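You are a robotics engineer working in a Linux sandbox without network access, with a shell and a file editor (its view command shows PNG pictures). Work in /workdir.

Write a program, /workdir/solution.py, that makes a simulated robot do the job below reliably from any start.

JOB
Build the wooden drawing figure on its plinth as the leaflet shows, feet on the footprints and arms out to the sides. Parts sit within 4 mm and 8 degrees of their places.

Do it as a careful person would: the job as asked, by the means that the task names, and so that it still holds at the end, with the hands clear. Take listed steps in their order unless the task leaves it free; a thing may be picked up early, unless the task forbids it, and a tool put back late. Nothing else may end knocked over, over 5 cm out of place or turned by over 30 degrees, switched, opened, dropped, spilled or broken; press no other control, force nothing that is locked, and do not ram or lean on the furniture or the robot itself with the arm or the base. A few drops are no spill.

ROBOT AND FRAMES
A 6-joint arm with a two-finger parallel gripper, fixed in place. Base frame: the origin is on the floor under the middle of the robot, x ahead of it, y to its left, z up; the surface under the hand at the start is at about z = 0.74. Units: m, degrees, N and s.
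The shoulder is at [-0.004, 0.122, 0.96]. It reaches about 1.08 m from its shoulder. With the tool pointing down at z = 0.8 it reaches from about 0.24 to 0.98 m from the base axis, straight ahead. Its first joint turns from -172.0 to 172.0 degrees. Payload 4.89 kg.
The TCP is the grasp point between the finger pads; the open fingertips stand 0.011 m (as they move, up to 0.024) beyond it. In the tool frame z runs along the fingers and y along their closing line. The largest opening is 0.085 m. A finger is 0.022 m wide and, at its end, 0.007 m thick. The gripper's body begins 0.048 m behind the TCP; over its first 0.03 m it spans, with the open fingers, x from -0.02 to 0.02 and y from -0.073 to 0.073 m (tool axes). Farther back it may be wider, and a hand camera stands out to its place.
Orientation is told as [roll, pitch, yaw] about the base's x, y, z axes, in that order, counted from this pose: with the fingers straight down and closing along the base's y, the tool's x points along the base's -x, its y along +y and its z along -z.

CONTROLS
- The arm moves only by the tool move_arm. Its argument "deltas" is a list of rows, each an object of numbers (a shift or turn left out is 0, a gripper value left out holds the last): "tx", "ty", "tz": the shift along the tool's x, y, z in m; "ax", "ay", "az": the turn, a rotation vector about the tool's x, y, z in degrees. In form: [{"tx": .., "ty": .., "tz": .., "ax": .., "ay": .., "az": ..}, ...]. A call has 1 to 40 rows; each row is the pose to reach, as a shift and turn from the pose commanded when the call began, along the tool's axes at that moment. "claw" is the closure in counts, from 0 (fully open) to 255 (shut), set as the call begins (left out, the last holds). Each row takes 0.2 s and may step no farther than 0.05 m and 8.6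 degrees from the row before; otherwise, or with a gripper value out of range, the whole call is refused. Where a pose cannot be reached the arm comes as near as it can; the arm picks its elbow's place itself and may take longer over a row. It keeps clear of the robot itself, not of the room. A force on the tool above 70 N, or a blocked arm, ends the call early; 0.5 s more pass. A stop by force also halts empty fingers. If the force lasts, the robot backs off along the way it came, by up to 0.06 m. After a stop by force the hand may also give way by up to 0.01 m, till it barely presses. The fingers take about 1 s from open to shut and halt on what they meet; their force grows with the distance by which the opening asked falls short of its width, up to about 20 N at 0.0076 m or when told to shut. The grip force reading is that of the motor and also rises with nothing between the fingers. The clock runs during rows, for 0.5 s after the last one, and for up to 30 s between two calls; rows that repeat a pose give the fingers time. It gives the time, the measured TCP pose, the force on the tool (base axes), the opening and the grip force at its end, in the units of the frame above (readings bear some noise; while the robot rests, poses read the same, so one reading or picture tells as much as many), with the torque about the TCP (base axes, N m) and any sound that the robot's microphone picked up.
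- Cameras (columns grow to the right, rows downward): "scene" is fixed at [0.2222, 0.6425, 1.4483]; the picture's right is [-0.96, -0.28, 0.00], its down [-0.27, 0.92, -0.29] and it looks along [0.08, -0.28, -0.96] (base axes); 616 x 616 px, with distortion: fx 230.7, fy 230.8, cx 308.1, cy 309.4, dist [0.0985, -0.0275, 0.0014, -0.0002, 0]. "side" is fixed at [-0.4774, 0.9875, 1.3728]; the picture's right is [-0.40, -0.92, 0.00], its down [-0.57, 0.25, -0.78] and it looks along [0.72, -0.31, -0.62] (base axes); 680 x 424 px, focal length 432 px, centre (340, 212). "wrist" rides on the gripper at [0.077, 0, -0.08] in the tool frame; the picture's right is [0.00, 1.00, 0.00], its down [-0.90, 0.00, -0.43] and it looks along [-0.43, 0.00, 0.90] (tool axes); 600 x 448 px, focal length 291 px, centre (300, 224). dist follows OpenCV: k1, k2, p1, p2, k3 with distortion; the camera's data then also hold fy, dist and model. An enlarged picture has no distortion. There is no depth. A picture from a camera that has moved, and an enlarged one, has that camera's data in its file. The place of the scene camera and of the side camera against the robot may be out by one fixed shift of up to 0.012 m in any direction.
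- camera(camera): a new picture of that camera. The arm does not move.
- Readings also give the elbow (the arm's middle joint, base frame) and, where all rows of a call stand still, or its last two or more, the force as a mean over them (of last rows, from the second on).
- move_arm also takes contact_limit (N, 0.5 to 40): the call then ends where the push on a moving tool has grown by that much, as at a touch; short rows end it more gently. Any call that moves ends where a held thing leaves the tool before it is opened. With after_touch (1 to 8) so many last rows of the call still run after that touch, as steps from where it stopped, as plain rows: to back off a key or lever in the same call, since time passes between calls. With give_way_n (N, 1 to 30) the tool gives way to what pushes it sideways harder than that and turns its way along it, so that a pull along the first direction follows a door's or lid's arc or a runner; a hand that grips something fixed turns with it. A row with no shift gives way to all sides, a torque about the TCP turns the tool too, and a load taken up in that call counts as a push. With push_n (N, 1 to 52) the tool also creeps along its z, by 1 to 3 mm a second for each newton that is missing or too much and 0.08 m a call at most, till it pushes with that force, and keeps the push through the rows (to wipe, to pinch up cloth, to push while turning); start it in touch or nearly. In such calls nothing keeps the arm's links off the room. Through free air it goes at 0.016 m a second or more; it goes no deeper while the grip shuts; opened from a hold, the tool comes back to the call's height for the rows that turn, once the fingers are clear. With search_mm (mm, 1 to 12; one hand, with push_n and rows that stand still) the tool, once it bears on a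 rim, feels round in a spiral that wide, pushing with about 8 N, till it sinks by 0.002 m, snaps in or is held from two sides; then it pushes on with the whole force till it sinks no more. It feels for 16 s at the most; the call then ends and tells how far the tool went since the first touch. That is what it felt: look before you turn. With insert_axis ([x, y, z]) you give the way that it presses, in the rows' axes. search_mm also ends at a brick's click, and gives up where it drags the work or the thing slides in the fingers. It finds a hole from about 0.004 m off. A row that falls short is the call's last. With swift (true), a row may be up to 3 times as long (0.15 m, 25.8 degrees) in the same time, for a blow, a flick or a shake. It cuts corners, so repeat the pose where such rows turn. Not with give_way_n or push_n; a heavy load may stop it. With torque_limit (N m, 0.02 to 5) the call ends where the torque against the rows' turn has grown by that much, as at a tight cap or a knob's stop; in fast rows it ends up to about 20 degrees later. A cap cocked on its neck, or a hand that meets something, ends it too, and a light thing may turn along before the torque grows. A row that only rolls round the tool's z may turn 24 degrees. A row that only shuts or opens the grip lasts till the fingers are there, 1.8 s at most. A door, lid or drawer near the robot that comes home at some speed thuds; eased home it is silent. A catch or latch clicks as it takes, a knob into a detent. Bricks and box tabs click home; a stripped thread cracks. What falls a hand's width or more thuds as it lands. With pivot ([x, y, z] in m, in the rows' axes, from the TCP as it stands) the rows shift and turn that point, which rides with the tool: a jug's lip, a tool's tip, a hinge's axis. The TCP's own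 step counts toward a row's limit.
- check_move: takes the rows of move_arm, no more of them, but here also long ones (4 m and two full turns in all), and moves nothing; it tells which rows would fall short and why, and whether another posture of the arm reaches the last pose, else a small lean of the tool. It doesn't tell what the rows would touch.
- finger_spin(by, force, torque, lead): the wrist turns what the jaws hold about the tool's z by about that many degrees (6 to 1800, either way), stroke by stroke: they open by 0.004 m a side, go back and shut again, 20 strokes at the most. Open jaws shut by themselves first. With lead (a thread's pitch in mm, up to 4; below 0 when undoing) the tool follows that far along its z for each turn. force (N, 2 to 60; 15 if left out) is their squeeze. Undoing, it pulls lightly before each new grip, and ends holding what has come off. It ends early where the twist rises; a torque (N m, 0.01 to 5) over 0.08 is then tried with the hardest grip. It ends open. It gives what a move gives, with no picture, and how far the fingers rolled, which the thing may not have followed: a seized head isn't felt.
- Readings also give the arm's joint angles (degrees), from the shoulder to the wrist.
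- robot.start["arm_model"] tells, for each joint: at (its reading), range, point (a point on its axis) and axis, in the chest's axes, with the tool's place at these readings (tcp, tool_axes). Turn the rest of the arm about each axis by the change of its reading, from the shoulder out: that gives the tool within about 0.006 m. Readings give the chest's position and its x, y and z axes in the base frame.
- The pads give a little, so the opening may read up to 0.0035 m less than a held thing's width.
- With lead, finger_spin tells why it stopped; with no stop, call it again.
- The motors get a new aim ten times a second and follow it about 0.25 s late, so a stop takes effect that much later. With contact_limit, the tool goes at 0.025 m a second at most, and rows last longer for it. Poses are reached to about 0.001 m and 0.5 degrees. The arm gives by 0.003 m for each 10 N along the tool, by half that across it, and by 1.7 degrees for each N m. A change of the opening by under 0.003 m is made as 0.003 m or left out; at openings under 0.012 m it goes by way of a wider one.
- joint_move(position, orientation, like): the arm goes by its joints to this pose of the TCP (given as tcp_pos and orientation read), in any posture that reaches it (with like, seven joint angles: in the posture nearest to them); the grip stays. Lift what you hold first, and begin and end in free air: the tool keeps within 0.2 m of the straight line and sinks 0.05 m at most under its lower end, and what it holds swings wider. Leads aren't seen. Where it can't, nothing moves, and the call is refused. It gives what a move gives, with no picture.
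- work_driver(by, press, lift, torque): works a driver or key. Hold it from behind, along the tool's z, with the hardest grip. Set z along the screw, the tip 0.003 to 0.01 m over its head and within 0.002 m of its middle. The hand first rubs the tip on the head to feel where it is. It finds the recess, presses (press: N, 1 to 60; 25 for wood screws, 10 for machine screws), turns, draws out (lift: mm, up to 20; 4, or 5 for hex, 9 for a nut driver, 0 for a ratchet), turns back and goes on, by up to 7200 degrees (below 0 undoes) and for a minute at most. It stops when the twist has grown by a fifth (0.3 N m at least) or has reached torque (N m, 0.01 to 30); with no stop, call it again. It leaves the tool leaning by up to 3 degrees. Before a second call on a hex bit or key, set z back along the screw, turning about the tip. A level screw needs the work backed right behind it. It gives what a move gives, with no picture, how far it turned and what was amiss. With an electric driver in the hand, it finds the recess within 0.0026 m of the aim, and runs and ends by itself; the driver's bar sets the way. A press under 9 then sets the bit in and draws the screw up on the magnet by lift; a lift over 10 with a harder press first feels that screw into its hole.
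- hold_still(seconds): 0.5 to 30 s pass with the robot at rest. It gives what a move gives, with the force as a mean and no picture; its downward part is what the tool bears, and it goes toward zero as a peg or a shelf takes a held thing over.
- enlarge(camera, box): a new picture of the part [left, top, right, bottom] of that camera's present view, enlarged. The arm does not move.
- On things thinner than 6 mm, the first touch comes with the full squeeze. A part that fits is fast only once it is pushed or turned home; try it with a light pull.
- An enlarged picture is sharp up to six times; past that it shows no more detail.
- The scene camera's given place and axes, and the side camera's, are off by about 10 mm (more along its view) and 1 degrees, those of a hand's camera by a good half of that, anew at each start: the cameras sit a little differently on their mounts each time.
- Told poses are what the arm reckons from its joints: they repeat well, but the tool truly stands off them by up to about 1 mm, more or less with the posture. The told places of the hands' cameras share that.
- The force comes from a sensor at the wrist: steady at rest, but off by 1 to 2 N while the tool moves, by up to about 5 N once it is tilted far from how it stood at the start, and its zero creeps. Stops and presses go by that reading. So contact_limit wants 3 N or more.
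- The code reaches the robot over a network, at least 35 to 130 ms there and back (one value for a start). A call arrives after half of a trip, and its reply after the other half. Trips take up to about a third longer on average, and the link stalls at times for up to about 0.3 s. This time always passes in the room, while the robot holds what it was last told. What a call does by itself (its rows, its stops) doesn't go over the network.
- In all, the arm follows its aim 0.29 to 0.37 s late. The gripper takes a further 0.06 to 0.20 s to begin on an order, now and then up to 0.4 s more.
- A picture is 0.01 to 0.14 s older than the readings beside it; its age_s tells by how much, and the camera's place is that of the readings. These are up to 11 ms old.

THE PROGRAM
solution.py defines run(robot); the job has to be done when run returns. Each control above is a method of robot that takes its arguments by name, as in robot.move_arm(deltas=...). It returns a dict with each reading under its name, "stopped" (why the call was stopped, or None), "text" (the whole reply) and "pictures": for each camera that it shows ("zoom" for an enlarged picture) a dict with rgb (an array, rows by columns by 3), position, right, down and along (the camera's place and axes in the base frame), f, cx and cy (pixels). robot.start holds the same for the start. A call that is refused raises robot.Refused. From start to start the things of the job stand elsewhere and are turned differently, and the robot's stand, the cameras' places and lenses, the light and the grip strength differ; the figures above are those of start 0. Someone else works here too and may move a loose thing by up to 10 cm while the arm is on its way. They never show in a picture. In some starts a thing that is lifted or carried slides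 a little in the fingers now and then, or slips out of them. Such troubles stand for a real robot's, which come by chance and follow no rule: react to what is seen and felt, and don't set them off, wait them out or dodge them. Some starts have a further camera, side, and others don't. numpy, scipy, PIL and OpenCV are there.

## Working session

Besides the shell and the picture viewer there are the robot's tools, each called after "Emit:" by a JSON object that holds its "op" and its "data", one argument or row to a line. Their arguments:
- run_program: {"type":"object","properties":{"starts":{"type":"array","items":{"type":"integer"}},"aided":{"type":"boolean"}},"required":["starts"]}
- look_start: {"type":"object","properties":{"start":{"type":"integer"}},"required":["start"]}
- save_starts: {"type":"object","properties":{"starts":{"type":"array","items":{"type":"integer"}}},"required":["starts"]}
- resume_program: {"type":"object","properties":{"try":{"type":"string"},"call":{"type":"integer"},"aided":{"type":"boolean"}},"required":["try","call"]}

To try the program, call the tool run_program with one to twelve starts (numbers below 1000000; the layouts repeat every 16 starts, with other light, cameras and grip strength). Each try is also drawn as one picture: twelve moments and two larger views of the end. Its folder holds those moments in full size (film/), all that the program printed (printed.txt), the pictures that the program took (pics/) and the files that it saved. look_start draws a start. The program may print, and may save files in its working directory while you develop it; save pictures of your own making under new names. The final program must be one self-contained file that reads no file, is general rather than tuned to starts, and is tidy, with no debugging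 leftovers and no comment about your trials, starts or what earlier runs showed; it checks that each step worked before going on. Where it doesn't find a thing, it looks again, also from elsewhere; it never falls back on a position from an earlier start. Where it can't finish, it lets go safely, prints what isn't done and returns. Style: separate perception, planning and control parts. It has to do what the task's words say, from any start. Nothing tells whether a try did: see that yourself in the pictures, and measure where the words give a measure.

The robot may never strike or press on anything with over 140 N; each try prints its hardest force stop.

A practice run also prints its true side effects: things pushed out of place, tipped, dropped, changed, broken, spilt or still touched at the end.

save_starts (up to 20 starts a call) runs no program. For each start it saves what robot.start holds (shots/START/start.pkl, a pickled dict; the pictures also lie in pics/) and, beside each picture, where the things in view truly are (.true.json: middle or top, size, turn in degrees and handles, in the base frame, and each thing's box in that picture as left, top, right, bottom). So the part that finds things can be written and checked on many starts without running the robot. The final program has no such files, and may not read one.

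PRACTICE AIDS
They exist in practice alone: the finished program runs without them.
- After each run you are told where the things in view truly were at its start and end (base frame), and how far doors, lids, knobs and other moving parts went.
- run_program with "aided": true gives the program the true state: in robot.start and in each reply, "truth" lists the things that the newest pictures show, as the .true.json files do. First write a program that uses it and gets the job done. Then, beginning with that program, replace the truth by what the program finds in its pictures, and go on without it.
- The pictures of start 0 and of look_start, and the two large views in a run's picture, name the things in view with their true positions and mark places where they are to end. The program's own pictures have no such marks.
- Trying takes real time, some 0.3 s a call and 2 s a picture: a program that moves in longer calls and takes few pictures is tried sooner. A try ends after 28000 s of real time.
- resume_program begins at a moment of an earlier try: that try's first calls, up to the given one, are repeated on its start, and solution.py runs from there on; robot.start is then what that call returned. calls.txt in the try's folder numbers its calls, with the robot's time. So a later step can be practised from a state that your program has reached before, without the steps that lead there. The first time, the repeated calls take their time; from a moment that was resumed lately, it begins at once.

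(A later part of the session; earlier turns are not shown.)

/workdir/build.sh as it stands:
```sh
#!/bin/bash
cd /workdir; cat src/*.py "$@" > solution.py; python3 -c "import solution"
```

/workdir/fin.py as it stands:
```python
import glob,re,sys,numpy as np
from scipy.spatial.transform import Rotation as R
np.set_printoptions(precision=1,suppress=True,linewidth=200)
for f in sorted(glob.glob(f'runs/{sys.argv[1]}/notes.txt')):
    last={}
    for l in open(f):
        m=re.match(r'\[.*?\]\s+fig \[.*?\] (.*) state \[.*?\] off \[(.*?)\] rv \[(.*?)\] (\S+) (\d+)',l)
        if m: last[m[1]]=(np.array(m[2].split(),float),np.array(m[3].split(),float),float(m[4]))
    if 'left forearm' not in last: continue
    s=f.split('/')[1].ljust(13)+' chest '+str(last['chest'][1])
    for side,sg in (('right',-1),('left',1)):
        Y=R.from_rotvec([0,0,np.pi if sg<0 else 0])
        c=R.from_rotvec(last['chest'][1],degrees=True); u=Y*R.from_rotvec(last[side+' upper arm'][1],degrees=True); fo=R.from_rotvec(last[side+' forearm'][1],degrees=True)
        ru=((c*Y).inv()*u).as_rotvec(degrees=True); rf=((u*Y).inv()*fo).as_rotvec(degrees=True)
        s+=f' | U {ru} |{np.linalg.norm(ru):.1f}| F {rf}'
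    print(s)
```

View /workdir/v/a.png

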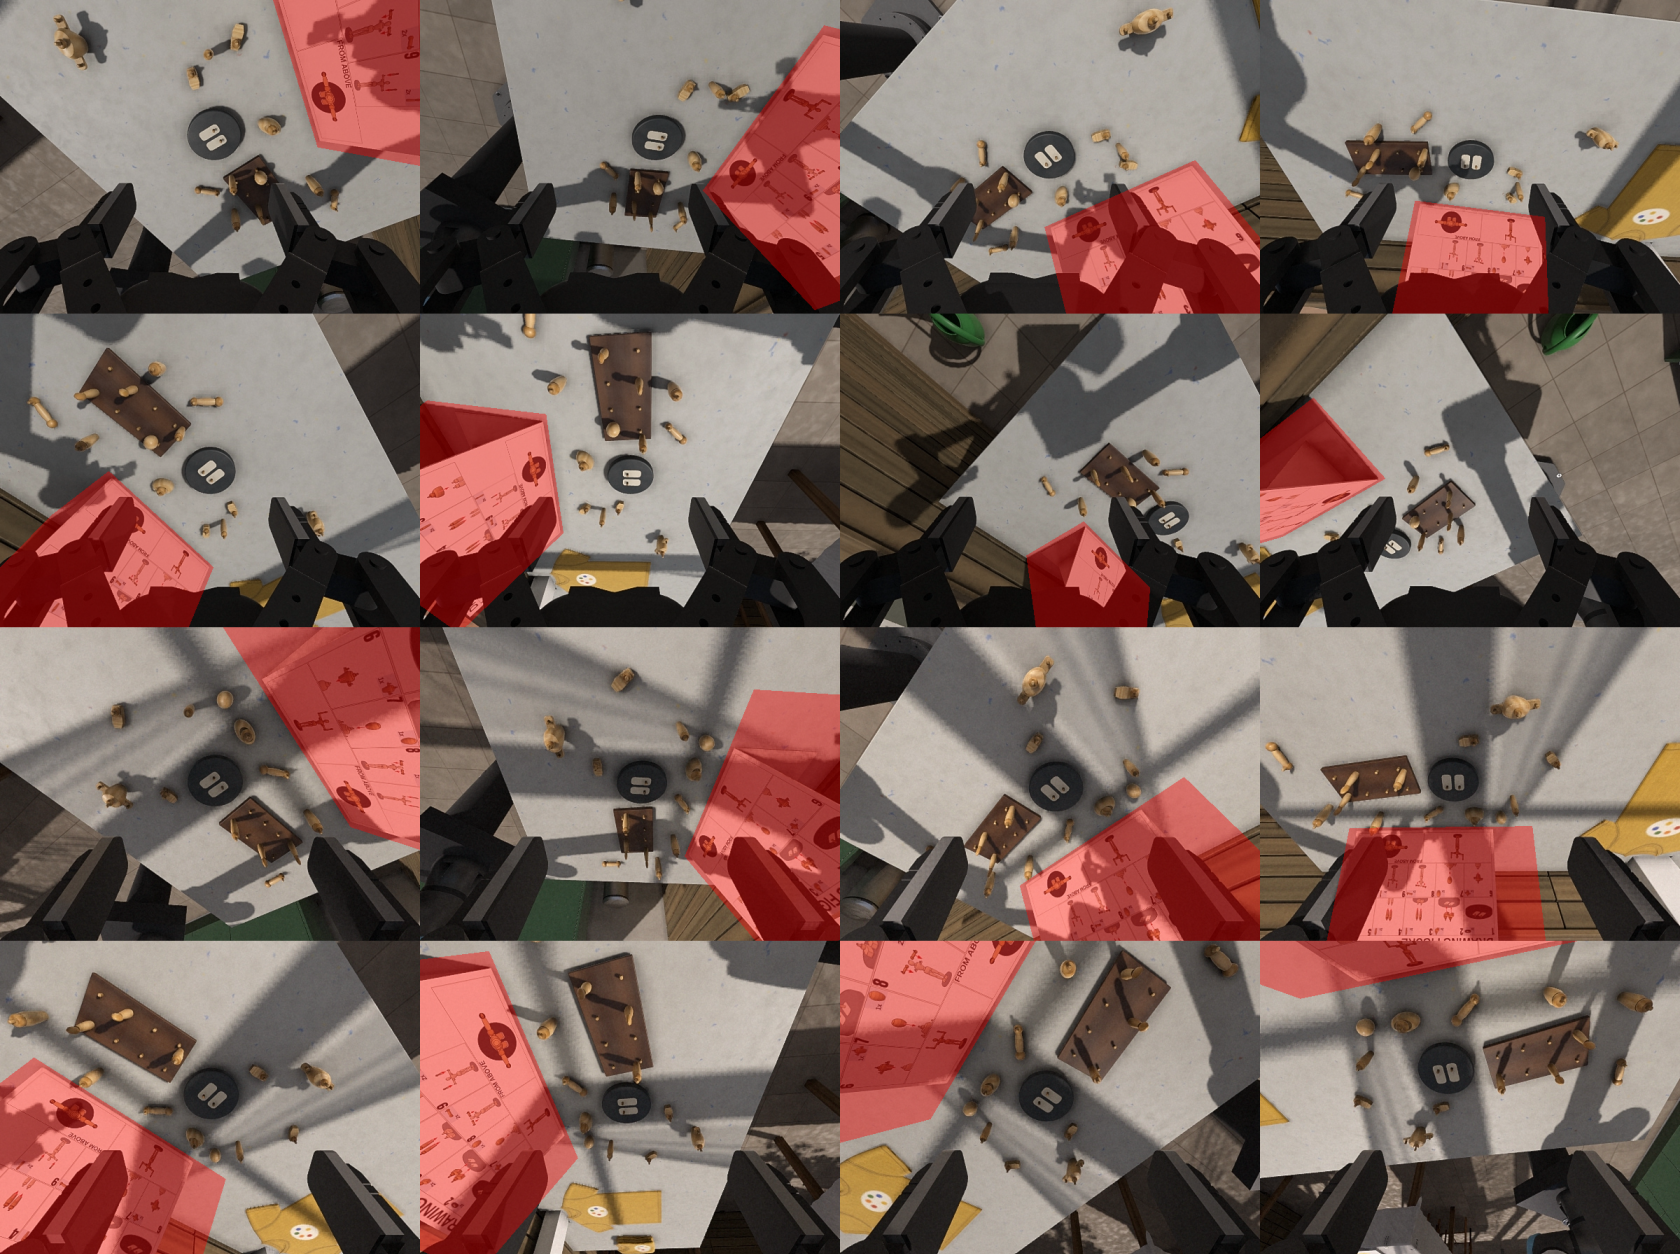

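```bash
cd /workdir && grep -n "SHORT" runs/040_start160/notes.txt | head -30; grep -c SHORT runs/03[4-9]*/notes.txt runs/040*/notes.txt | grep -v ":0"; cat src/g_arm.py; sed -n 1,78p src/e_kinematics.py
```

```text
23:[202|78]   SHORT [-446.05  405.23 1149.81] rv [ -6.56 166.88   0.75] [-396.3  462.6 1149.3] rv [ 18.57 169.33  -0.09] time: 201.6
33:[204|78]   SHORT [-305.08  318.82 1149.81] rv [-81.19 157.64   2.13] [-347.9  386.8 1161.5] rv [-37.31 170.81  -0.3 ] time: 203.6
179:[987|240]   SHORT [-446.09  405.21 1149.81] rv [ -6.57 166.88   0.75] [-396.9  462.3 1149.3] rv [ 18.53 169.22   0.19] time: 987.1
189:[989|240]   SHORT [-305.12  318.81 1149.81] rv [-81.2  157.64   2.13] [-346.   384.6 1161.7] rv [-38.41 170.84  -0.51] time: 989.1
227:[1245|305]   SHORT [-446.09  405.21 1149.81] rv [ -6.57 166.88   0.75] [-396.7  463.9 1149.7] rv [ 18.59 169.44  -0.22] time: 1244.6
237:[1247|305]   SHORT [-305.12  318.81 1149.81] rv [-81.2  157.64   2.13] [-348.4  388.4 1161.3] rv [-34.91 171.18   0.09] time: 1246.6
runs/036_start7/notes.txt:3
runs/040_start160/notes.txt:6
# ======================================================================================
# Control, part 1: the arm, the fingers and the wrist camera
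# ======================================================================================

class Arm:
    def __init__(self, robot):
        self.robot, self.reading = robot, robot.start
        self.lens = robot.start["pictures"]["wrist"]
        self.mount, self.white = np.eye(4), (0.0, 0.0, 0.0)
        self.aim = self.pose
        self.load = None  # the held thing, in the tool frame
        self.grasp = None

    @property
    def pose(self):
        rotation = Rotation.from_euler("xyz", self.reading["orientation"], degrees=True).as_matrix()
        return pose_of(self.reading["tcp_pos"], rotation @ TOOL_DOWN)

    @property
    def opening(self):
        return max(self.reading["opening"], 0.0)

    @property
    def held(self):
        return self.load and Thing(self.load.shape, self.pose @ self.load.pose)

    @property
    def force(self):
        return np.array(self.reading.get("mean force", self.reading["contact_force"]))

    def send(self, poses, rest, **options):
        """One call through the poses; tells whether it ran to its end."""
        back, rows = inverse(self.aim), []
        for pose in poses:
            step = back @ pose
            values = np.r_[step[:3, 3], turn_vector(step[:3, :3]) / DEG]
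            rows.append(dict(zip(("tx", "ty", "tz", "ax", "ay", "az"), map(float, values))))
        try:
            self.reading = self.robot.move_arm(deltas=rows + rows[-1:] * rest, **options)
        except self.robot.Refused as refusal:
            self.aim = self.pose
            raise Trouble(f"a move was refused: {refusal}")
        self.reckon(poses[-1])
        if self.load and (self.opening < 0.003 or "left the tool" in (self.reading["stopped"] or "")):
            name = self.load.shape.name
            self.release(self.grasp)
            raise Trouble(f"the {name} slipped out of the fingers")
        return not self.reading["stopped"] and gap(self.pose, poses[-1])[0] < 0.012

    def reckon(self, asked):
        """Keeps track of the commanded pose. The arm follows it in coarse steps, so readings correct it only slowly."""
        distance, angle = gap(asked, self.pose)
        if self.reading["stopped"] or distance > 0.012:
            self.aim = self.pose
        elif np.linalg.norm(self.force) > 3:
            self.aim = asked
        else:
            error = inverse(asked) @ self.pose
            self.aim = asked @ pose_of(error[:3, 3] * max(0.15, 1 - 1.0 * MM / (distance + 1e-9)),
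                                       turn(turn_vector(error[:3, :3]) * max(0.08, 1 - 0.5 * DEG / (angle + 1e-9))))

    def follow(self, way, rooms, rest=2, **options):
        """Runs along a finely drawn way, more slowly with a part in the fingers and where there is little room."""
        poses, last, stride = [], self.aim, 0.024 if self.load else 0.042
        paces = np.clip(ndimage.minimum_filter1d(rooms, 13) / 0.035, 0.25, 1)  # the arm lags, and so cuts corners
        for pose, following, pace in zip(way, way[1:], paces):
            distance, angle = gap(last, following)
            if distance > min(0.02 + 0.01 * len(poses), stride, 0.042 * pace) or angle > 7.6 * DEG * pace:
                poses.append(pose)
                last = pose
        poses.append(way[-1])
        while poses:
            some = list(itertools.takewhile(lambda pose: gap(self.aim, pose)[1] < 165 * DEG, poses[:36]))
            poses = poses[len(some):]
            if not self.send(some, 0 if poses else rest, **options):
                if self.reading["stopped"]:
                    raise Trouble(f"the arm was stopped on its way ({self.reading['stopped']})")
                raise NoWay("the arm fell short")

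    def slide(self, goal, stride=0.02, rest=2, **options):
        """A straight move; tells whether it ran to its end."""
        start = self.aim
        distance, angle = gap(start, goal)
        count = int(np.clip(max(distance / stride, angle / (5 * DEG)), 0, 35)) + 1
        spin = turn_vector(goal[:3, :3] @ start[:3, :3].T)
        return self.send([pose_of(start[:3, 3] + share * (goal - start)[:3, 3], turn(share * spin) @ start[:3, :3])
                          for share in np.arange(1, count + 1) / count], rest, **options)

    @staticmethod
    def claw_for(opening):
        return int(np.clip(round((0.0853 - opening) / 0.000334), 0, 255))

    def set_fingers(self, opening):
        self.send([self.aim], 2, claw=self.claw_for(opening))

    def grip(self, thing, grasp):
        """Shuts the fingers on a thing; tells whether they stopped at its width."""
        load = Thing(thing.shape, inverse(self.pose) @ thing.pose)
        self.set_fingers(0)
        if abs(self.opening - grasp.width + 0.0005) < 0.003:
            self.load, self.grasp = load, grasp
        return self.load is not None

    def release(self, grasp):
        self.load = None
        self.set_fingers(grasp.opening)

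    def look(self, points=None, margin=1.15):
        """A picture from the wrist, enlarged round the points if there are any."""
        tool = self.pose
        whole = View(self.lens, tool, self.mount)
        pixels = np.clip([(0, 0), whole.size] if points is None else whole.project(points) + 0.5, 0, whole.size)
        low, high = pixels.min(0), pixels.max(0)
        half = np.clip(np.max((high - low + 12) / whole.size) * margin, 0.17, 0.999) * whole.size / 2
        middle = np.clip((low + high) / 2, half + 0.01, whole.size - half - 0.01)
        box = [float(value) for value in np.r_[middle - half, middle + half]]
        screens = [Thing(hand_shape(round(self.opening, 3)), tool)] + [self.held] * bool(self.load)
        view = View(self.robot.enlarge(camera="wrist", box=box)["pictures"]["zoom"], tool, self.mount, screens)
        view.white = self.white
        return view


# ======================================================================================
# Planning, part 1: what the arm reaches, the room that it takes up, and its ways
# ======================================================================================

class Kinematics:
    """The arm in its elbow-up posture, with lengths from the robot's own model."""

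    def __init__(self, start):
        model = start["arm_model"]
        chest = pose_of(start["chest position"], np.array(start["chest axes"]).T)
        points = apply(chest, np.array(model["point"]))
        tcp = apply(chest, np.array(model["tcp"]))
        tool_z = chest[:3, :3] @ model["tool_axes"][2]
        lateral = chest[:3, :3] @ model["axis"][1]
        self.base = points[0]
        self.offsets = (points[[1, 3, 5]] - self.base) @ lateral
        flat = points - np.outer((points - self.base) @ lateral, lateral)
        self.upper, self.fore = np.linalg.norm(flat[3] - flat[1]), np.linalg.norm(flat[4] - flat[3])
        self.hand = (tcp - points[5]) @ tool_z
        self.wrist = np.linalg.norm(tcp - self.hand * tool_z - points[5])
        limits = np.array(model["range"])[[0, 1, 3, 4, 5, 6]] + np.outer([5, 5, 12, 8, 30, 8], (1, -1))
        limits[1, 0] = -4  # leaning farther back, the upper arm meets the robot's body
        limits[4, 0] = 30
        self.limits = np.radians(limits)

    def solve(self, tool):
        """Joint angles for a tool pose, or None if there are none."""
        z = tool[:3, 2]
        out = tool[:3, 3] - self.hand * z - self.base
        radius = np.hypot(out[0], out[1])
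        if radius < self.offsets[2] + 0.05:
            return None
        pan = np.arctan2(out[1], out[0]) - np.arcsin(self.offsets[2] / radius)
        radial, lateral = heading(pan), heading(pan + np.pi / 2)
        rise = np.arctan2(z @ radial, -z[2])
        axis = np.cos(rise) * radial + np.sin(rise) * Z
        r, h = out @ radial - self.wrist * np.cos(rise), out[2] - self.wrist * np.sin(rise)
        bend = (r * r + h * h - self.upper ** 2 - self.fore ** 2) / (2 * self.upper * self.fore)
        if abs(bend) > 1:
            return None
        bend = np.arccos(bend)
        lift = np.arctan2(r, h) - np.arctan2(self.fore * np.sin(bend), self.upper + self.fore * np.cos(bend))
        return np.array([pan, lift, bend, lift + bend + rise, np.arccos(z @ lateral),
                         np.arctan2(tool[:3, 1] @ axis, -tool[:3, 0] @ axis)])

    def reaches(self, tool):
        joints = self.solve(tool)
        return joints is not None and np.all((joints > self.limits[:, 0]) & (joints < self.limits[:, 1]))

    def forward(self, joints):
        """The tool's pose, and the links as capsules (end, end, radius)."""
        pan, lift, bend, pitch, lean, roll = joints
        radial, lateral = heading(pan), heading(pan + np.pi / 2)
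        rise = pitch - lift - bend
        axis, down = np.cos(rise) * radial + np.sin(rise) * Z, np.sin(rise) * radial - np.cos(rise) * Z
        z = np.cos(lean) * lateral + np.sin(lean) * down
        other = np.cos(lean) * down - np.sin(lean) * lateral
        x, y = -np.cos(roll) * axis - np.sin(roll) * other, np.sin(roll) * axis - np.cos(roll) * other
        elbow = self.base + self.upper * (np.sin(lift) * radial + np.cos(lift) * Z)
        inner = elbow + self.fore * (np.sin(lift + bend) * radial + np.cos(lift + bend) * Z) + self.offsets[1] * lateral
        wrist = inner + (self.offsets[2] - self.offsets[1]) * lateral
        crossing = wrist + self.wrist * axis
        tool = pose_of(crossing + self.hand * z, np.c_[x, y, z])
        return tool, [(self.base + self.offsets[0] * lateral, elbow + self.offsets[0] * lateral, 0.065),
                      (elbow + self.offsets[1] * lateral, inner, 0.055),
                      (inner - 0.025 * lateral, wrist + 0.01 * lateral, 0.048),
                      (wrist - 0.025 * axis, crossing, 0.048),
                      (crossing - 0.025 * z, tool[:3, 3] - 0.12 * z, 0.044),
                      (*apply(tool, [(0.082, -0.012, -0.09), (0.082, 0.012, -0.09)]), 0.028),
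                      (*apply(tool, [(0.03, 0, -0.11), (0.075, 0, -0.105)]), 0.022)]

    def nearest_reached(self, tool):
        """The pose moved toward the robot or away from it until it is in reach, or None."""
        inward = unit((self.base - tool[:3, 3]) * (1, 1, 0))
        poses = (shifted(tool, inward * k * 0.02) for k in sorted(range(-15, 16), key=abs))
        return next((pose for pose in poses if self.reaches(pose)), None)
```

```bash
cd /workdir && cat src/i_builder.py
```

```text
# ======================================================================================
# Control, part 3: the job
# ======================================================================================

class Builder:
    HOVER = 0.035
    DESCENT = (25, 20, 16, 13, 11, 9, 7, 5, 3, 1.5, 0)  # mm over the seat
    MOST_TROUBLES = 14
    MOST_IMPASSES = 3
    MOST_MOVES = 12  # for one step
    SETBACKS = (Trouble, ValueError, RuntimeError)  # the last two are what fits raise when pictures show too little

    def __init__(self, robot):
        self.arm, self.world = Arm(robot), World(Kinematics(robot.start))
        self.scout, self.planner = Scout(self.arm, self.world), Planner(self.world)
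        self.doubt_at = None  # where something went wrong, until the table has been checked
        self.reviewed = True  # whether the table has been checked since the last move
        self.moves, self.regrasps = Counter(), Counter()  # by step
        self.trued = []  # the parts in place whose bearing has been seen to
        self.impasses = 0

    def build(self):
        """Works until the figure stands or too much has gone wrong; tells whether it stands."""
        for _ in range(self.MOST_TROUBLES):
            try:
                while self.impasses < self.MOST_IMPASSES:
                    if not self.advance():
                        return True
            except self.SETBACKS as trouble:
                print(f"Trouble: {trouble}.")
                self.doubt_at = self.arm.pose[:3, 3] if self.doubt_at is None else self.doubt_at
        return False

    def advance(self):
        """Does the next thing that is due; tells whether there was one."""
        world = self.world
        if self.arm.load:
            self.set_aside()
        elif not world.steps[0].thing:
            self.scout.first_look()
            self.doubt_at = world.plinth[:3, 3] if world.missing else None
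        elif self.doubt_at is not None:
            self.scout.review(self.doubt_at)
            self.doubt_at, self.reviewed, self.trued = None, True, []
        elif world.open_steps:
            self.work_on(world.open_steps[0])
        else:
            self.confirm()
            return False
        return True

    def work_on(self, step):
        self.impasses += 1
        if self.moves[step] >= self.MOST_MOVES:
            raise Trouble(f"no move brings the {step.name} to its place")
        for other in self.world.steps[1:] * 2:
            if other.thing and other.shape is step.parents[0].shape:
                self.true_up(other)
        for parent in step.parents:
            if abs(parent.yaw_error(self.world.plinth)) > 15 * DEG:
                raise Trouble(f"the {parent.name} is turned too far to build on")
        move = self.planner.early_move(step) or self.planner.next_move(step)
        if move is None:
            raise Trouble(f"the {step.name} is missing or can't be taken")
        self.impasses = 0
        self.moves[step] += 1
        (self.carry_out if move.grasp.width else self.push)(move)

    def carry_out(self, move):
        try:
            move = self.take(move)
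        except Trouble:
            self.planner.failed.append(move.thing.pose @ move.grasp.tool)
            raise
        if move:
            self.reviewed = False
            (self.fit_on if move.step else self.set_down)(move)

    def push(self, move):
        """Pushes a part along the table with the shut fingers; it has to be looked for afterwards."""
        arm, start = self.arm, move.thing.pose @ move.grasp.tool
        self.planner.failed.append(start)
        self.scout.travel(backed_off(start), 0)
        arm.set_fingers(0)
        self.world.loose.remove(move.thing)
        self.doubt_at = move.goal[:3, 3]
        if arm.slide(start, stride=0.01, contact_limit=5):
            arm.slide(move.goal @ move.grasp.tool, stride=0.003, contact_limit=5)
        arm.slide(backed_off(arm.aim), stride=0.01)

    def take(self, move):
        """Looks at a part closely and lifts it; gives the move as it then stands, or None if a new plan is needed."""
        arm, world, scout, thing = self.arm, self.world, self.scout, move.thing
        hover = backed_off(thing.pose @ move.grasp.tool)
        views = scout.views_round(hover, thing.points, thing.points, move.grasp.opening, space=world.wary_space())
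        if scout.rests_otherwise(views, thing):
            return None
        scout.locate(views, thing)
        move = self.planner.again(move, hover)
        scout.travel(backed_off(thing.pose @ move.grasp.tool), move.grasp.opening)
        if not self.reviewed and stray_wood(arm.look(), world.things() + world.leaflet, thing.middle):
            raise Trouble(f"something has come to lie beside the {thing.shape.name}")
        scout.locate(views + [arm.look(thing.points)], thing, 0.15)
        tool = thing.pose @ move.grasp.tool
        if not (arm.slide(tool, stride=0.01, contact_limit=6) and arm.grip(thing, move.grasp)):
            arm.release(move.grasp)
            arm.slide(backed_off(tool))
            world.loose.remove(thing)
            raise Trouble(f"the fingers did not get the {thing.shape.name}")
        world.loose.remove(thing)
        arm.slide(shifted(tool, Z * LIFT), stride=0.006)
        return move

    def set_down(self, move):
        """Stands the held part on the table, feeling for the top."""
        arm = self.arm
        self.scout.travel(shifted(move.goal @ inverse(arm.load.pose), Z * LIFT))
        firm = self.check_grasp()
        tool = move.goal @ inverse(arm.load.pose)
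        spare = min(arm.grasp.bottom(tool) - self.world.table - MM, 0.003)
        if not (firm or self.has_room(shifted(tool, Z * (0.003 - spare)))):
            raise Trouble(f"the {arm.load.shape.name} has slid too far to be put down here")
        if arm.slide(shifted(tool, Z * (0.008 - spare)), stride=0.006, contact_limit=4):
            arm.slide(shifted(tool, Z * -spare), stride=0.0007, contact_limit=3.5)
        self.world.loose.append(settled(arm.held, self.world.table))
        arm.release(arm.grasp)
        arm.slide(backed_off(arm.aim), stride=0.008)

    def set_aside(self):
        """Puts the held part down in the open, to be taken afresh."""
        arm = self.arm
        grasp = replace(arm.grasp, tool=inverse(arm.load.pose))
        move = self.planner.staging(arm.held, grasp=grasp)
        if move is None:
            raise Trouble(f"there is no place to put the {arm.load.shape.name} down")
        self.set_down(move)

    def fit_on(self, move):
        """Lowers the held part onto its pegs, lets go, and checks that it sits there."""
        arm, world, step = self.arm, self.world, move.step
        spin = (inverse(step.seat(world.plinth)) @ move.goal)[:3, :3]

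        def tool_at(height):
            return step.seat(world.plinth) @ pose_of(Z * (height - step.overshoot), spin) @ inverse(arm.load.pose)

        for _ in range(3):
            self.aim(step, tool_at(self.HOVER))
            self.scout.travel(tool_at(0.03))
            if not self.check_grasp() and (self.regrasps[step] < 3 or not self.has_room(tool_at(0))):
                print(f"The {step.name} has slid in the fingers.")
                self.regrasps[step] += 1
                return
            arm.send([tool_at(height * MM) for height in self.DESCENT], 2, contact_limit=9)
            if gap(arm.pose, tool_at(0))[0] < 0.003:
                break
            arm.slide(tool_at(self.HOVER), stride=0.005)
        else:
            raise Trouble(f"the {step.name} did not go onto its peg")
        step.thing = Thing(step.shape, step.seat(world.plinth))
        arm.release(arm.grasp)
        arm.slide(backed_off(arm.aim), stride=0.01)
        views = self.scout.views_round(arm.aim, step.thing.points, self.focus(step))
        body = fit_figure(views, world.linked(step), world.things())[step]
        if not body.seen or np.linalg.norm(body.pose[:3, 3] - step.socket) > 0.0035:
            raise Trouble(f"the {step.name} may not sit on its peg")

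    def true_up(self, step):
        """Sets a topmost part straight on its peg if it is not. An upper arm is looked at in any case."""
        arm, world, thing = self.arm, self.world, step.thing
        if thing in self.trued or world.borne_by(step) or (step.straight(world.plinth) and step.shape is not UPPER_ARM):
            return
        self.trued.append(thing)
        for _, grasp in self.planner.picks(thing, True)[:1] * 3:
            views = self.scout.views_round(backed_off(thing.pose @ grasp.tool), thing.points, self.focus(step),
                                           grasp.opening)
            if not fit_figure(views, world.linked(step), world.things())[step].seen or step.straight(world.plinth):
                return
            self.trued = [thing]  # the others may turn with it
            tool, seat = thing.pose @ grasp.tool, step.seat_at(yaw_of(thing.pose) - step.yaw_error(world.plinth))
            self.scout.travel(backed_off(tool), grasp.opening)
            if arm.slide(tool, stride=0.01, contact_limit=4) and arm.grip(thing, grasp):
                arm.slide(shifted(seat, Z * -step.overshoot) @ grasp.tool, contact_limit=4)
                thing.pose = arm.held.pose
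            arm.release(grasp)
            arm.slide(backed_off(arm.aim), stride=0.01)

    def focus(self, step):
        """The points that a close picture of a part in place should take in."""
        steps = self.world.linked(step) if step.shape in (UPPER_ARM, FOREARM) else [step]
        return np.concatenate([other.thing.points for other in steps])

    def check_grasp(self):
        """Measures the part in the fingers; tells whether it sits there as it was taken."""
        arm = self.arm
        body, firm = fit_held(arm.look(arm.held.points, 1.3), arm.load)
        if body.support > 0.55:
            arm.load.pose = body.pose
        return firm

    def has_room(self, tool):
        """Whether the hand can let go at this pose and back off from it."""
        space = self.world.space()
        return all(space.clearance(pose, self.arm.grasp.opening) > 0 for pose in (tool, backed_off(tool)))

    def aim(self, step, hover):
        """Measures the pegs for the held part from beside its place."""
        world = self.world
        steps = [other for other in world.steps if any(other in world.linked(parent) for parent in step.parents)]
        bearers = np.concatenate([parent.thing.points for parent in step.parents])
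        views = self.scout.views_round(hover, bearers[np.linalg.norm(bearers - step.socket, axis=1) < 0.025],
                                       bearers[bearers[:, 2] > step.socket[2] - 0.06], margin=1.4)
        bodies = fit_figure(views, steps, world.things())
        if any(body.length > 0.02 and not (body.seen and body.support > 0.5) for body in map(bodies.get, step.parents)):
            raise Trouble(f"the peg for the {step.name} is not where it was")

    def confirm(self):
        """Checks the finished figure."""
        self.scout.check_figure()
        for step in self.world.steps[1:]:
            if not step.thing:
                raise Trouble(f"the {step.name} is not in its place")
            self.true_up(step)

    def finish(self):
        """Leaves the hand empty and clear of everything, as far as that can be done safely."""
        for _ in range(3):
            try:
                if self.arm.load:
                    self.set_aside()
                self.scout.withdraw()
                return
            except self.SETBACKS as trouble:
                print(f"Trouble: {trouble}.")


def run(robot):
    builder = Builder(robot)
    confirmed = builder.build()
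    builder.finish()
    faults = builder.world.faults or ([] if confirmed else ["the last check"])
    print("Not done: " + ", ".join(faults) if faults else "The figure is built.")
```

```bash
cd /workdir && awk 'length>120{print FILENAME": "FNR}' src/*.py; grep -n "leaflet" dev.py; ./build.sh dev.py
```

```text
(no output)
```

Emit:
{"op": "run_program", "data": {
  "starts": [176,164,165,167,168]
}}

```text
start 176: the program ran to its end; ended at 906 s after 481 calls; force stops 0; side effects: none; picture: runs/041_start176/film.png
truly, at the start (base frame, m): wooden foot middle [0.062, 0.823, 0.757], turned 27.0 degrees; wooden foot middle [0.13, 0.91, 0.757], turned -178.0 degrees; wooden shin middle [0.084, 0.873, 0.775], turned -123.0 degrees; wooden shin middle [0.199, 0.608, 0.787], turned -76.0 degrees; wooden thigh middle [0.4, 0.642, 0.779], turned -162.0 degrees; wooden thigh middle [0.24, 0.49, 0.779], turned 38.0 degrees; wooden pelvis middle [0.248, 0.759, 0.767], turned 171.0 degrees; wooden chest middle [-0.161, 0.838, 0.779], turned -64.0 degrees; wooden head middle [0.264, 0.634, 0.772], turned -129.0 degrees; wooden upper arm middle [0.497, 0.592, 0.753], turned -64.0 degrees; wooden upper arm middle [0.148, 0.547, 0.753], turned 3.0 degrees; wooden forearm middle [0.295, 0.531, 0.787], turned -40.0 degrees; wooden forearm middle [0.374, 0.542, 0.787], turned -40.0 degrees; peg board middle [0.294, 0.57, 0.751], turned -40.0 degrees; figure plinth middle [0.131, 0.71, 0.755], turned -45.0 degrees
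truly, at the end (base frame, m): wooden foot middle [0.119, 0.719, 0.777], turned -45.0 degrees; wooden foot middle [0.14, 0.699, 0.777], turned -45.0 degrees; wooden shin middle [0.126, 0.727, 0.818], turned -120.0 degrees; wooden shin middle [0.147, 0.706, 0.818], turned 104.0 degrees; wooden thigh middle [0.126, 0.727, 0.882], turned -27.0 degrees; wooden thigh middle [0.148, 0.706, 0.882], turned -29.0 degrees; wooden pelvis middle [0.137, 0.717, 0.938], turned 136.0 degrees; wooden chest middle [0.137, 0.717, 0.993], turned -46.0 degrees; wooden head middle [0.137, 0.717, 1.042], turned 111.0 degrees; wooden upper arm middle [0.181, 0.673, 1.002], turned -44.0 degrees; wooden upper arm middle [0.094, 0.761, 1.002], turned 133.0 degrees; wooden forearm middle [0.073, 0.783, 1.036], turned -45.0 degrees; wooden forearm middle [0.203, 0.652, 1.036], turned 134.0 degrees; peg board middle [0.294, 0.57, 0.751], turned -40.0 degrees
548s Trouble: the upper arm slipped out of the fingers.
906s The figure is built.

start 164: the program ran to its end; ended at 783 s after 425 calls; force stops 0; side effects: none; picture: runs/041_start164/film.png
truly, at the start (base frame, m): wooden foot middle [0.14, 0.651, 0.757], turned 31.0 degrees; wooden foot middle [0.088, 0.613, 0.757], turned 173.0 degrees; wooden shin middle [0.219, 0.468, 0.775], turned -97.0 degrees; wooden shin middle [0.507, 0.37, 0.775], turned 55.0 degrees; wooden thigh middle [0.171, 0.54, 0.779], turned 177.0 degrees; wooden thigh middle [0.57, 0.411, 0.779], turned 115.0 degrees; wooden pelvis middle [-0.006, 0.727, 0.767], turned -125.0 degrees; wooden chest middle [0.156, 0.832, 0.779], turned -115.0 degrees; wooden head middle [0.422, 0.351, 0.76], turned -99.0 degrees; wooden upper arm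 middle [0.292, 0.798, 0.753], turned 12.0 degrees; wooden upper arm middle [0.333, 0.452, 0.753], turned -133.0 degrees; wooden forearm middle [0.452, 0.492, 0.787], turned -41.0 degrees; wooden forearm middle [0.531, 0.503, 0.787], turned -41.0 degrees; figure plinth middle [0.272, 0.64, 0.755], turned -45.0 degrees; peg board middle [0.452, 0.532, 0.751], turned -41.0 degrees
truly, at the end (base frame, m): wooden foot middle [0.26, 0.649, 0.777], turned -46.0 degrees; wooden foot middle [0.281, 0.628, 0.777], turned -45.0 degrees; wooden shin middle [0.288, 0.635, 0.818], turned -154.0 degrees; wooden shin middle [0.267, 0.656, 0.818], turned -20.0 degrees; wooden thigh middle [0.267, 0.656, 0.882], turned -62.0 degrees; wooden thigh middle [0.289, 0.635, 0.882], turned -81.0 degrees; wooden pelvis middle [0.278, 0.645, 0.938], turned 135.0 degrees; wooden chest middle [0.278, 0.645, 0.993], turned 135.0 degrees; wooden head middle [0.278, 0.645, 1.042], turned 155.0 degrees; wooden upper arm middle [0.322, 0.602, 1.002], turned -44.0 degrees; wooden upper arm middle [0.234, 0.689, 1.002], turned 135.0 degrees; wooden forearm middle [0.343, 0.581, 1.036], turned -46.0 degrees; wooden forearm middle [0.213, 0.71, 1.036], turned 134.0 degrees; figure plinth middle [0.272, 0.64, 0.755], turned -45.0 degrees
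783s The figure is built.

start 165: the program ran to its end; ended at 1132 s after 610 calls; force stops 0; side effects: none; picture: runs/041_start165/film.png
truly, at the start (base frame, m): wooden foot middle [0.328, 0.806, 0.757], turned 57.0 degrees; wooden foot middle [0.195, 0.568, 0.757], turned 75.0 degrees; wooden shin middle [0.462, 0.74, 0.775], turned 66.0 degrees; wooden shin middle [0.607, 0.556, 0.775], turned -137.0 degrees; wooden thigh middle [0.307, 0.522, 0.779], turned 118.0 degrees; wooden thigh middle [0.492, 0.414, 0.779], turned -73.0 degrees; wooden pelvis middle [0.396, 0.755, 0.767], turned -149.0 degrees; wooden chest middle [0.193, 0.931, 0.779], turned -5.0 degrees; wooden head middle [0.113, 0.839, 0.76], turned 20.0 degrees; wooden upper arm middle [0.088, 0.662, 0.753], turned -168.0 degrees; wooden upper arm middle [0.324, 0.423, 0.753], turned -140.0 degrees; wooden forearm middle [0.452, 0.551, 0.787], turned -42.0 degrees; wooden forearm middle [0.531, 0.56, 0.787], turned -42.0 degrees
truly, at the end (base frame, m): wooden foot middle [0.281, 0.698, 0.777], turned -46.0 degrees; wooden foot middle [0.26, 0.72, 0.777], turned -45.0 degrees; wooden shin middle [0.267, 0.727, 0.818], turned -159.0 degrees; wooden shin middle [0.288, 0.705, 0.818], turned 2.0 degrees; wooden thigh middle [0.267, 0.727, 0.882], turned -122.0 degrees; wooden thigh middle [0.288, 0.706, 0.882], turned -119.0 degrees; wooden pelvis middle [0.277, 0.717, 0.938], turned 134.0 degrees; wooden chest middle [0.277, 0.717, 0.993], turned 135.0 degrees; wooden head middle [0.277, 0.717, 1.042], turned 94.0 degrees; wooden upper arm middle [0.321, 0.673, 1.002], turned -46.0 degrees; wooden upper arm middle [0.234, 0.76, 1.002], turned 135.0 degrees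; wooden forearm middle [0.212, 0.782, 1.036], turned -45.0 degrees; wooden forearm middle [0.342, 0.651, 1.036], turned 135.0 degrees
251s Trouble: the shin slipped out of the fingers.
796s The left upper arm has slid in the fingers.
894s Trouble: the forearm slipped out of the fingers.
1132s The figure is built.

start 167: the program ran to its end; ended at 897 s after 485 calls; force stops 0; side effects: none; picture: runs/041_start167/film.png
truly, at the start (base frame, m): wooden foot middle [0.097, 0.591, 0.757], turned 54.0 degrees; wooden foot middle [-0.002, 0.761, 0.757], turned -1.0 degrees; wooden shin middle [0.137, 0.791, 0.775], turned 89.0 degrees; wooden shin middle [0.259, 0.536, 0.787], turned 68.0 degrees; wooden thigh middle [0.514, 0.459, 0.779], turned 133.0 degrees; wooden thigh middle [0.441, 0.575, 0.779], turned 135.0 degrees; wooden pelvis middle [0.247, 0.758, 0.767], turned -46.0 degrees; wooden chest middle [-0.017, 0.594, 0.779], turned -38.0 degrees; wooden head middle [0.198, 0.815, 0.76], turned -26.0 degrees; wooden upper arm middle [0.329, 0.678, 0.753], turned -6.0 degrees; wooden upper arm middle [0.424, 0.316, 0.753], turned 51.0 degrees; wooden forearm middle [0.345, 0.46, 0.787], turned -36.0 degrees; wooden forearm middle [0.423, 0.477, 0.787], turned -36.0 degrees; figure plinth middle [0.201, 0.64, 0.755], turned -45.0 degrees; peg board middle [0.342, 0.5, 0.751], turned -36.0 degrees
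truly, at the end (base frame, m): wooden foot middle [0.189, 0.649, 0.777], turned -46.0 degrees; wooden foot middle [0.211, 0.628, 0.777], turned -45.0 degrees; wooden shin middle [0.196, 0.656, 0.818], turned -121.0 degrees; wooden shin middle [0.217, 0.635, 0.818], turned 157.0 degrees; wooden thigh middle [0.196, 0.656, 0.882], turned 133.0 degrees; wooden thigh middle [0.218, 0.635, 0.882], turned -151.0 degrees; wooden pelvis middle [0.207, 0.646, 0.938], turned 135.0 degrees; wooden chest middle [0.207, 0.646, 0.993], turned 135.0 degrees; wooden head middle [0.207, 0.645, 1.042], turned -117.0 degrees; wooden upper arm middle [0.251, 0.602, 1.002], turned -44.0 degrees; wooden upper arm middle [0.164, 0.69, 1.002], turned 134.0 degrees; wooden forearm middle [0.273, 0.581, 1.036], turned 135.0 degrees; wooden forearm middle [0.143, 0.711, 1.036], turned -44.0 degrees; figure plinth middle [0.201, 0.64, 0.755], turned -45.0 degrees; peg board middle [0.342, 0.5, 0.751], turned -36.0 degrees
191s The left foot has slid in the fingers.
506s Trouble: the chest slipped out of the fingers.
898s The figure is built.

start 168: the program ran to its end; ended at 761 s after 409 calls; force stops 0; side effects: none; picture: runs/041_start168/film.png
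truly, at the start (base frame, m): wooden foot middle [0.613, 0.681, 0.757], turned 5.0 degrees; wooden foot middle [0.788, 0.486, 0.757], turned 164.0 degrees; wooden shin middle [0.748, 0.344, 0.775], turned -89.0 degrees; wooden shin middle [0.478, 0.49, 0.775], turned -129.0 degrees; wooden thigh middle [0.77, 0.248, 0.779], turned -141.0 degrees; wooden thigh middle [0.652, 0.083, 0.779], turned 38.0 degrees; wooden pelvis middle [0.536, 0.351, 0.767], turned 63.0 degrees; wooden chest middle [0.398, 0.623, 0.779], turned -166.0 degrees; wooden head middle [0.679, 0.255, 0.772], turned 130.0 degrees; wooden upper arm middle [0.464, 0.423, 0.753], turned 15.0 degrees; wooden upper arm middle [0.591, 0.606, 0.753], turned 41.0 degrees; wooden forearm middle [0.635, 0.199, 0.787], turned -92.0 degrees; wooden forearm middle [0.693, 0.143, 0.787], turned -92.0 degrees; peg board middle [0.666, 0.224, 0.751], turned -92.0 degrees
truly, at the end (base frame, m): wooden foot middle [0.642, 0.475, 0.777], turned -90.0 degrees; wooden foot middle [0.643, 0.445, 0.777], turned -90.0 degrees; wooden shin middle [0.653, 0.445, 0.818], turned -105.0 degrees; wooden shin middle [0.653, 0.475, 0.818], turned 80.0 degrees; wooden thigh middle [0.653, 0.445, 0.882], turned 173.0 degrees; wooden thigh middle [0.653, 0.475, 0.882], turned -111.0 degrees; wooden pelvis middle [0.653, 0.46, 0.938], turned -90.0 degrees; wooden chest middle [0.653, 0.459, 0.993], turned 90.0 degrees; wooden head middle [0.653, 0.46, 1.042], turned -138.0 degrees; wooden upper arm middle [0.653, 0.521, 1.002], turned 89.0 degrees; wooden upper arm middle [0.655, 0.398, 1.002], turned -87.0 degrees; wooden forearm middle [0.656, 0.368, 1.036], turned 90.0 degrees; wooden forearm middle [0.654, 0.551,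 1.036], turned -93.0 degrees
761s The figure is built.
```

View /workdir/runs/041_start176/film.png

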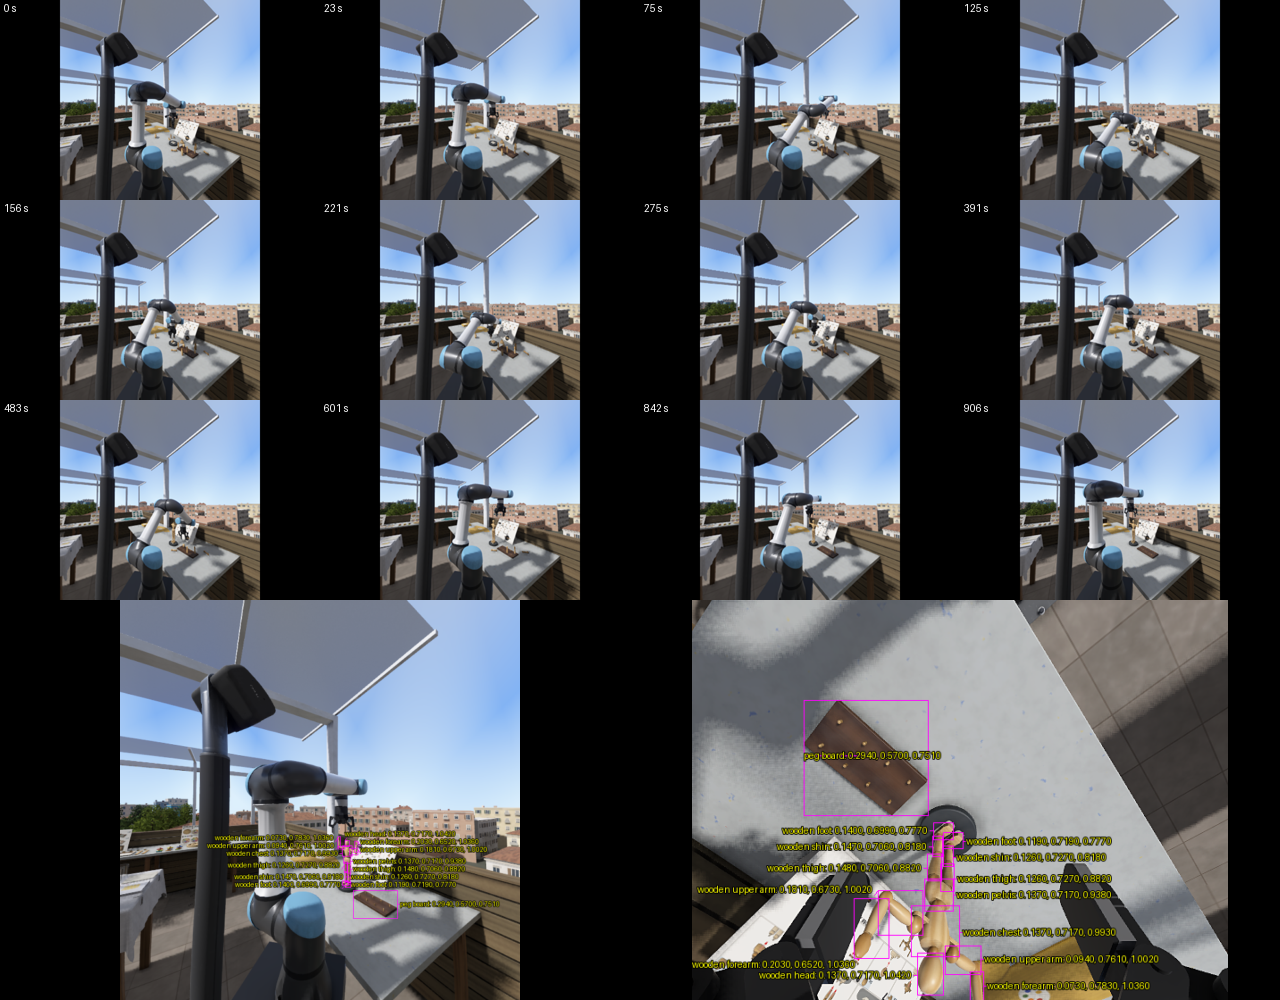

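```bash
cd /workdir && python3 fin.py '041*'; ls runs/041_start176 runs/041_start176/film
```

```text
041_start164  chest [ 0.  -0.3 -0.5] | U [-0.2  5.7  0.8] |5.7| F [-0.1 -0.6 -2.3] | U [0.3 6.7 2.3] |7.1| F [ 0.2 -0.1  1.3]
041_start165  chest [ 0.1  0.  -0.3] | U [-0.5  6.3  0.3] |6.3| F [-0.2 -0.3 -2.4] | U [ 0.2  6.3 -0.2] |6.3| F [0.1 0.  1.2]
041_start167  chest [ 0.  -0.  -0.4] | U [-0.1  6.3 -0.7] |6.3| F [ 0.2 -0.3 -1.3] | U [-0.3  5.8  1.4] |6.0| F [1.1 0.6 0.6]
041_start168  chest [ 0.1 -0.   0.3] | U [-0.2  6.4 -1.4] |6.5| F [ 0.3 -0.1 -2.7] | U [0.5 6.  3.6] |7.0| F [0.1 0.4 0.8]
041_start176  chest [ 0.3  0.  -0.5] | U [-0.4  5.9 -1.5] |6.1| F [ 0.1 -0.5 -2. ] | U [0.2 6.6 2.4] |7.0| F [-0.2 -0.1 -0.1]
runs/041_start176:
calls.txt
film
film.png
log.pkl
notes.txt
pics
printed.txt
solution.py

runs/041_start176/film:
00_0s.png
01_23s.png
02_75s.png
03_125s.png
04_156s.png
05_221s.png
06_275s.png
07_391s.png
08_483s.png
09_601s.png
10_842s.png
11_906s.png
```

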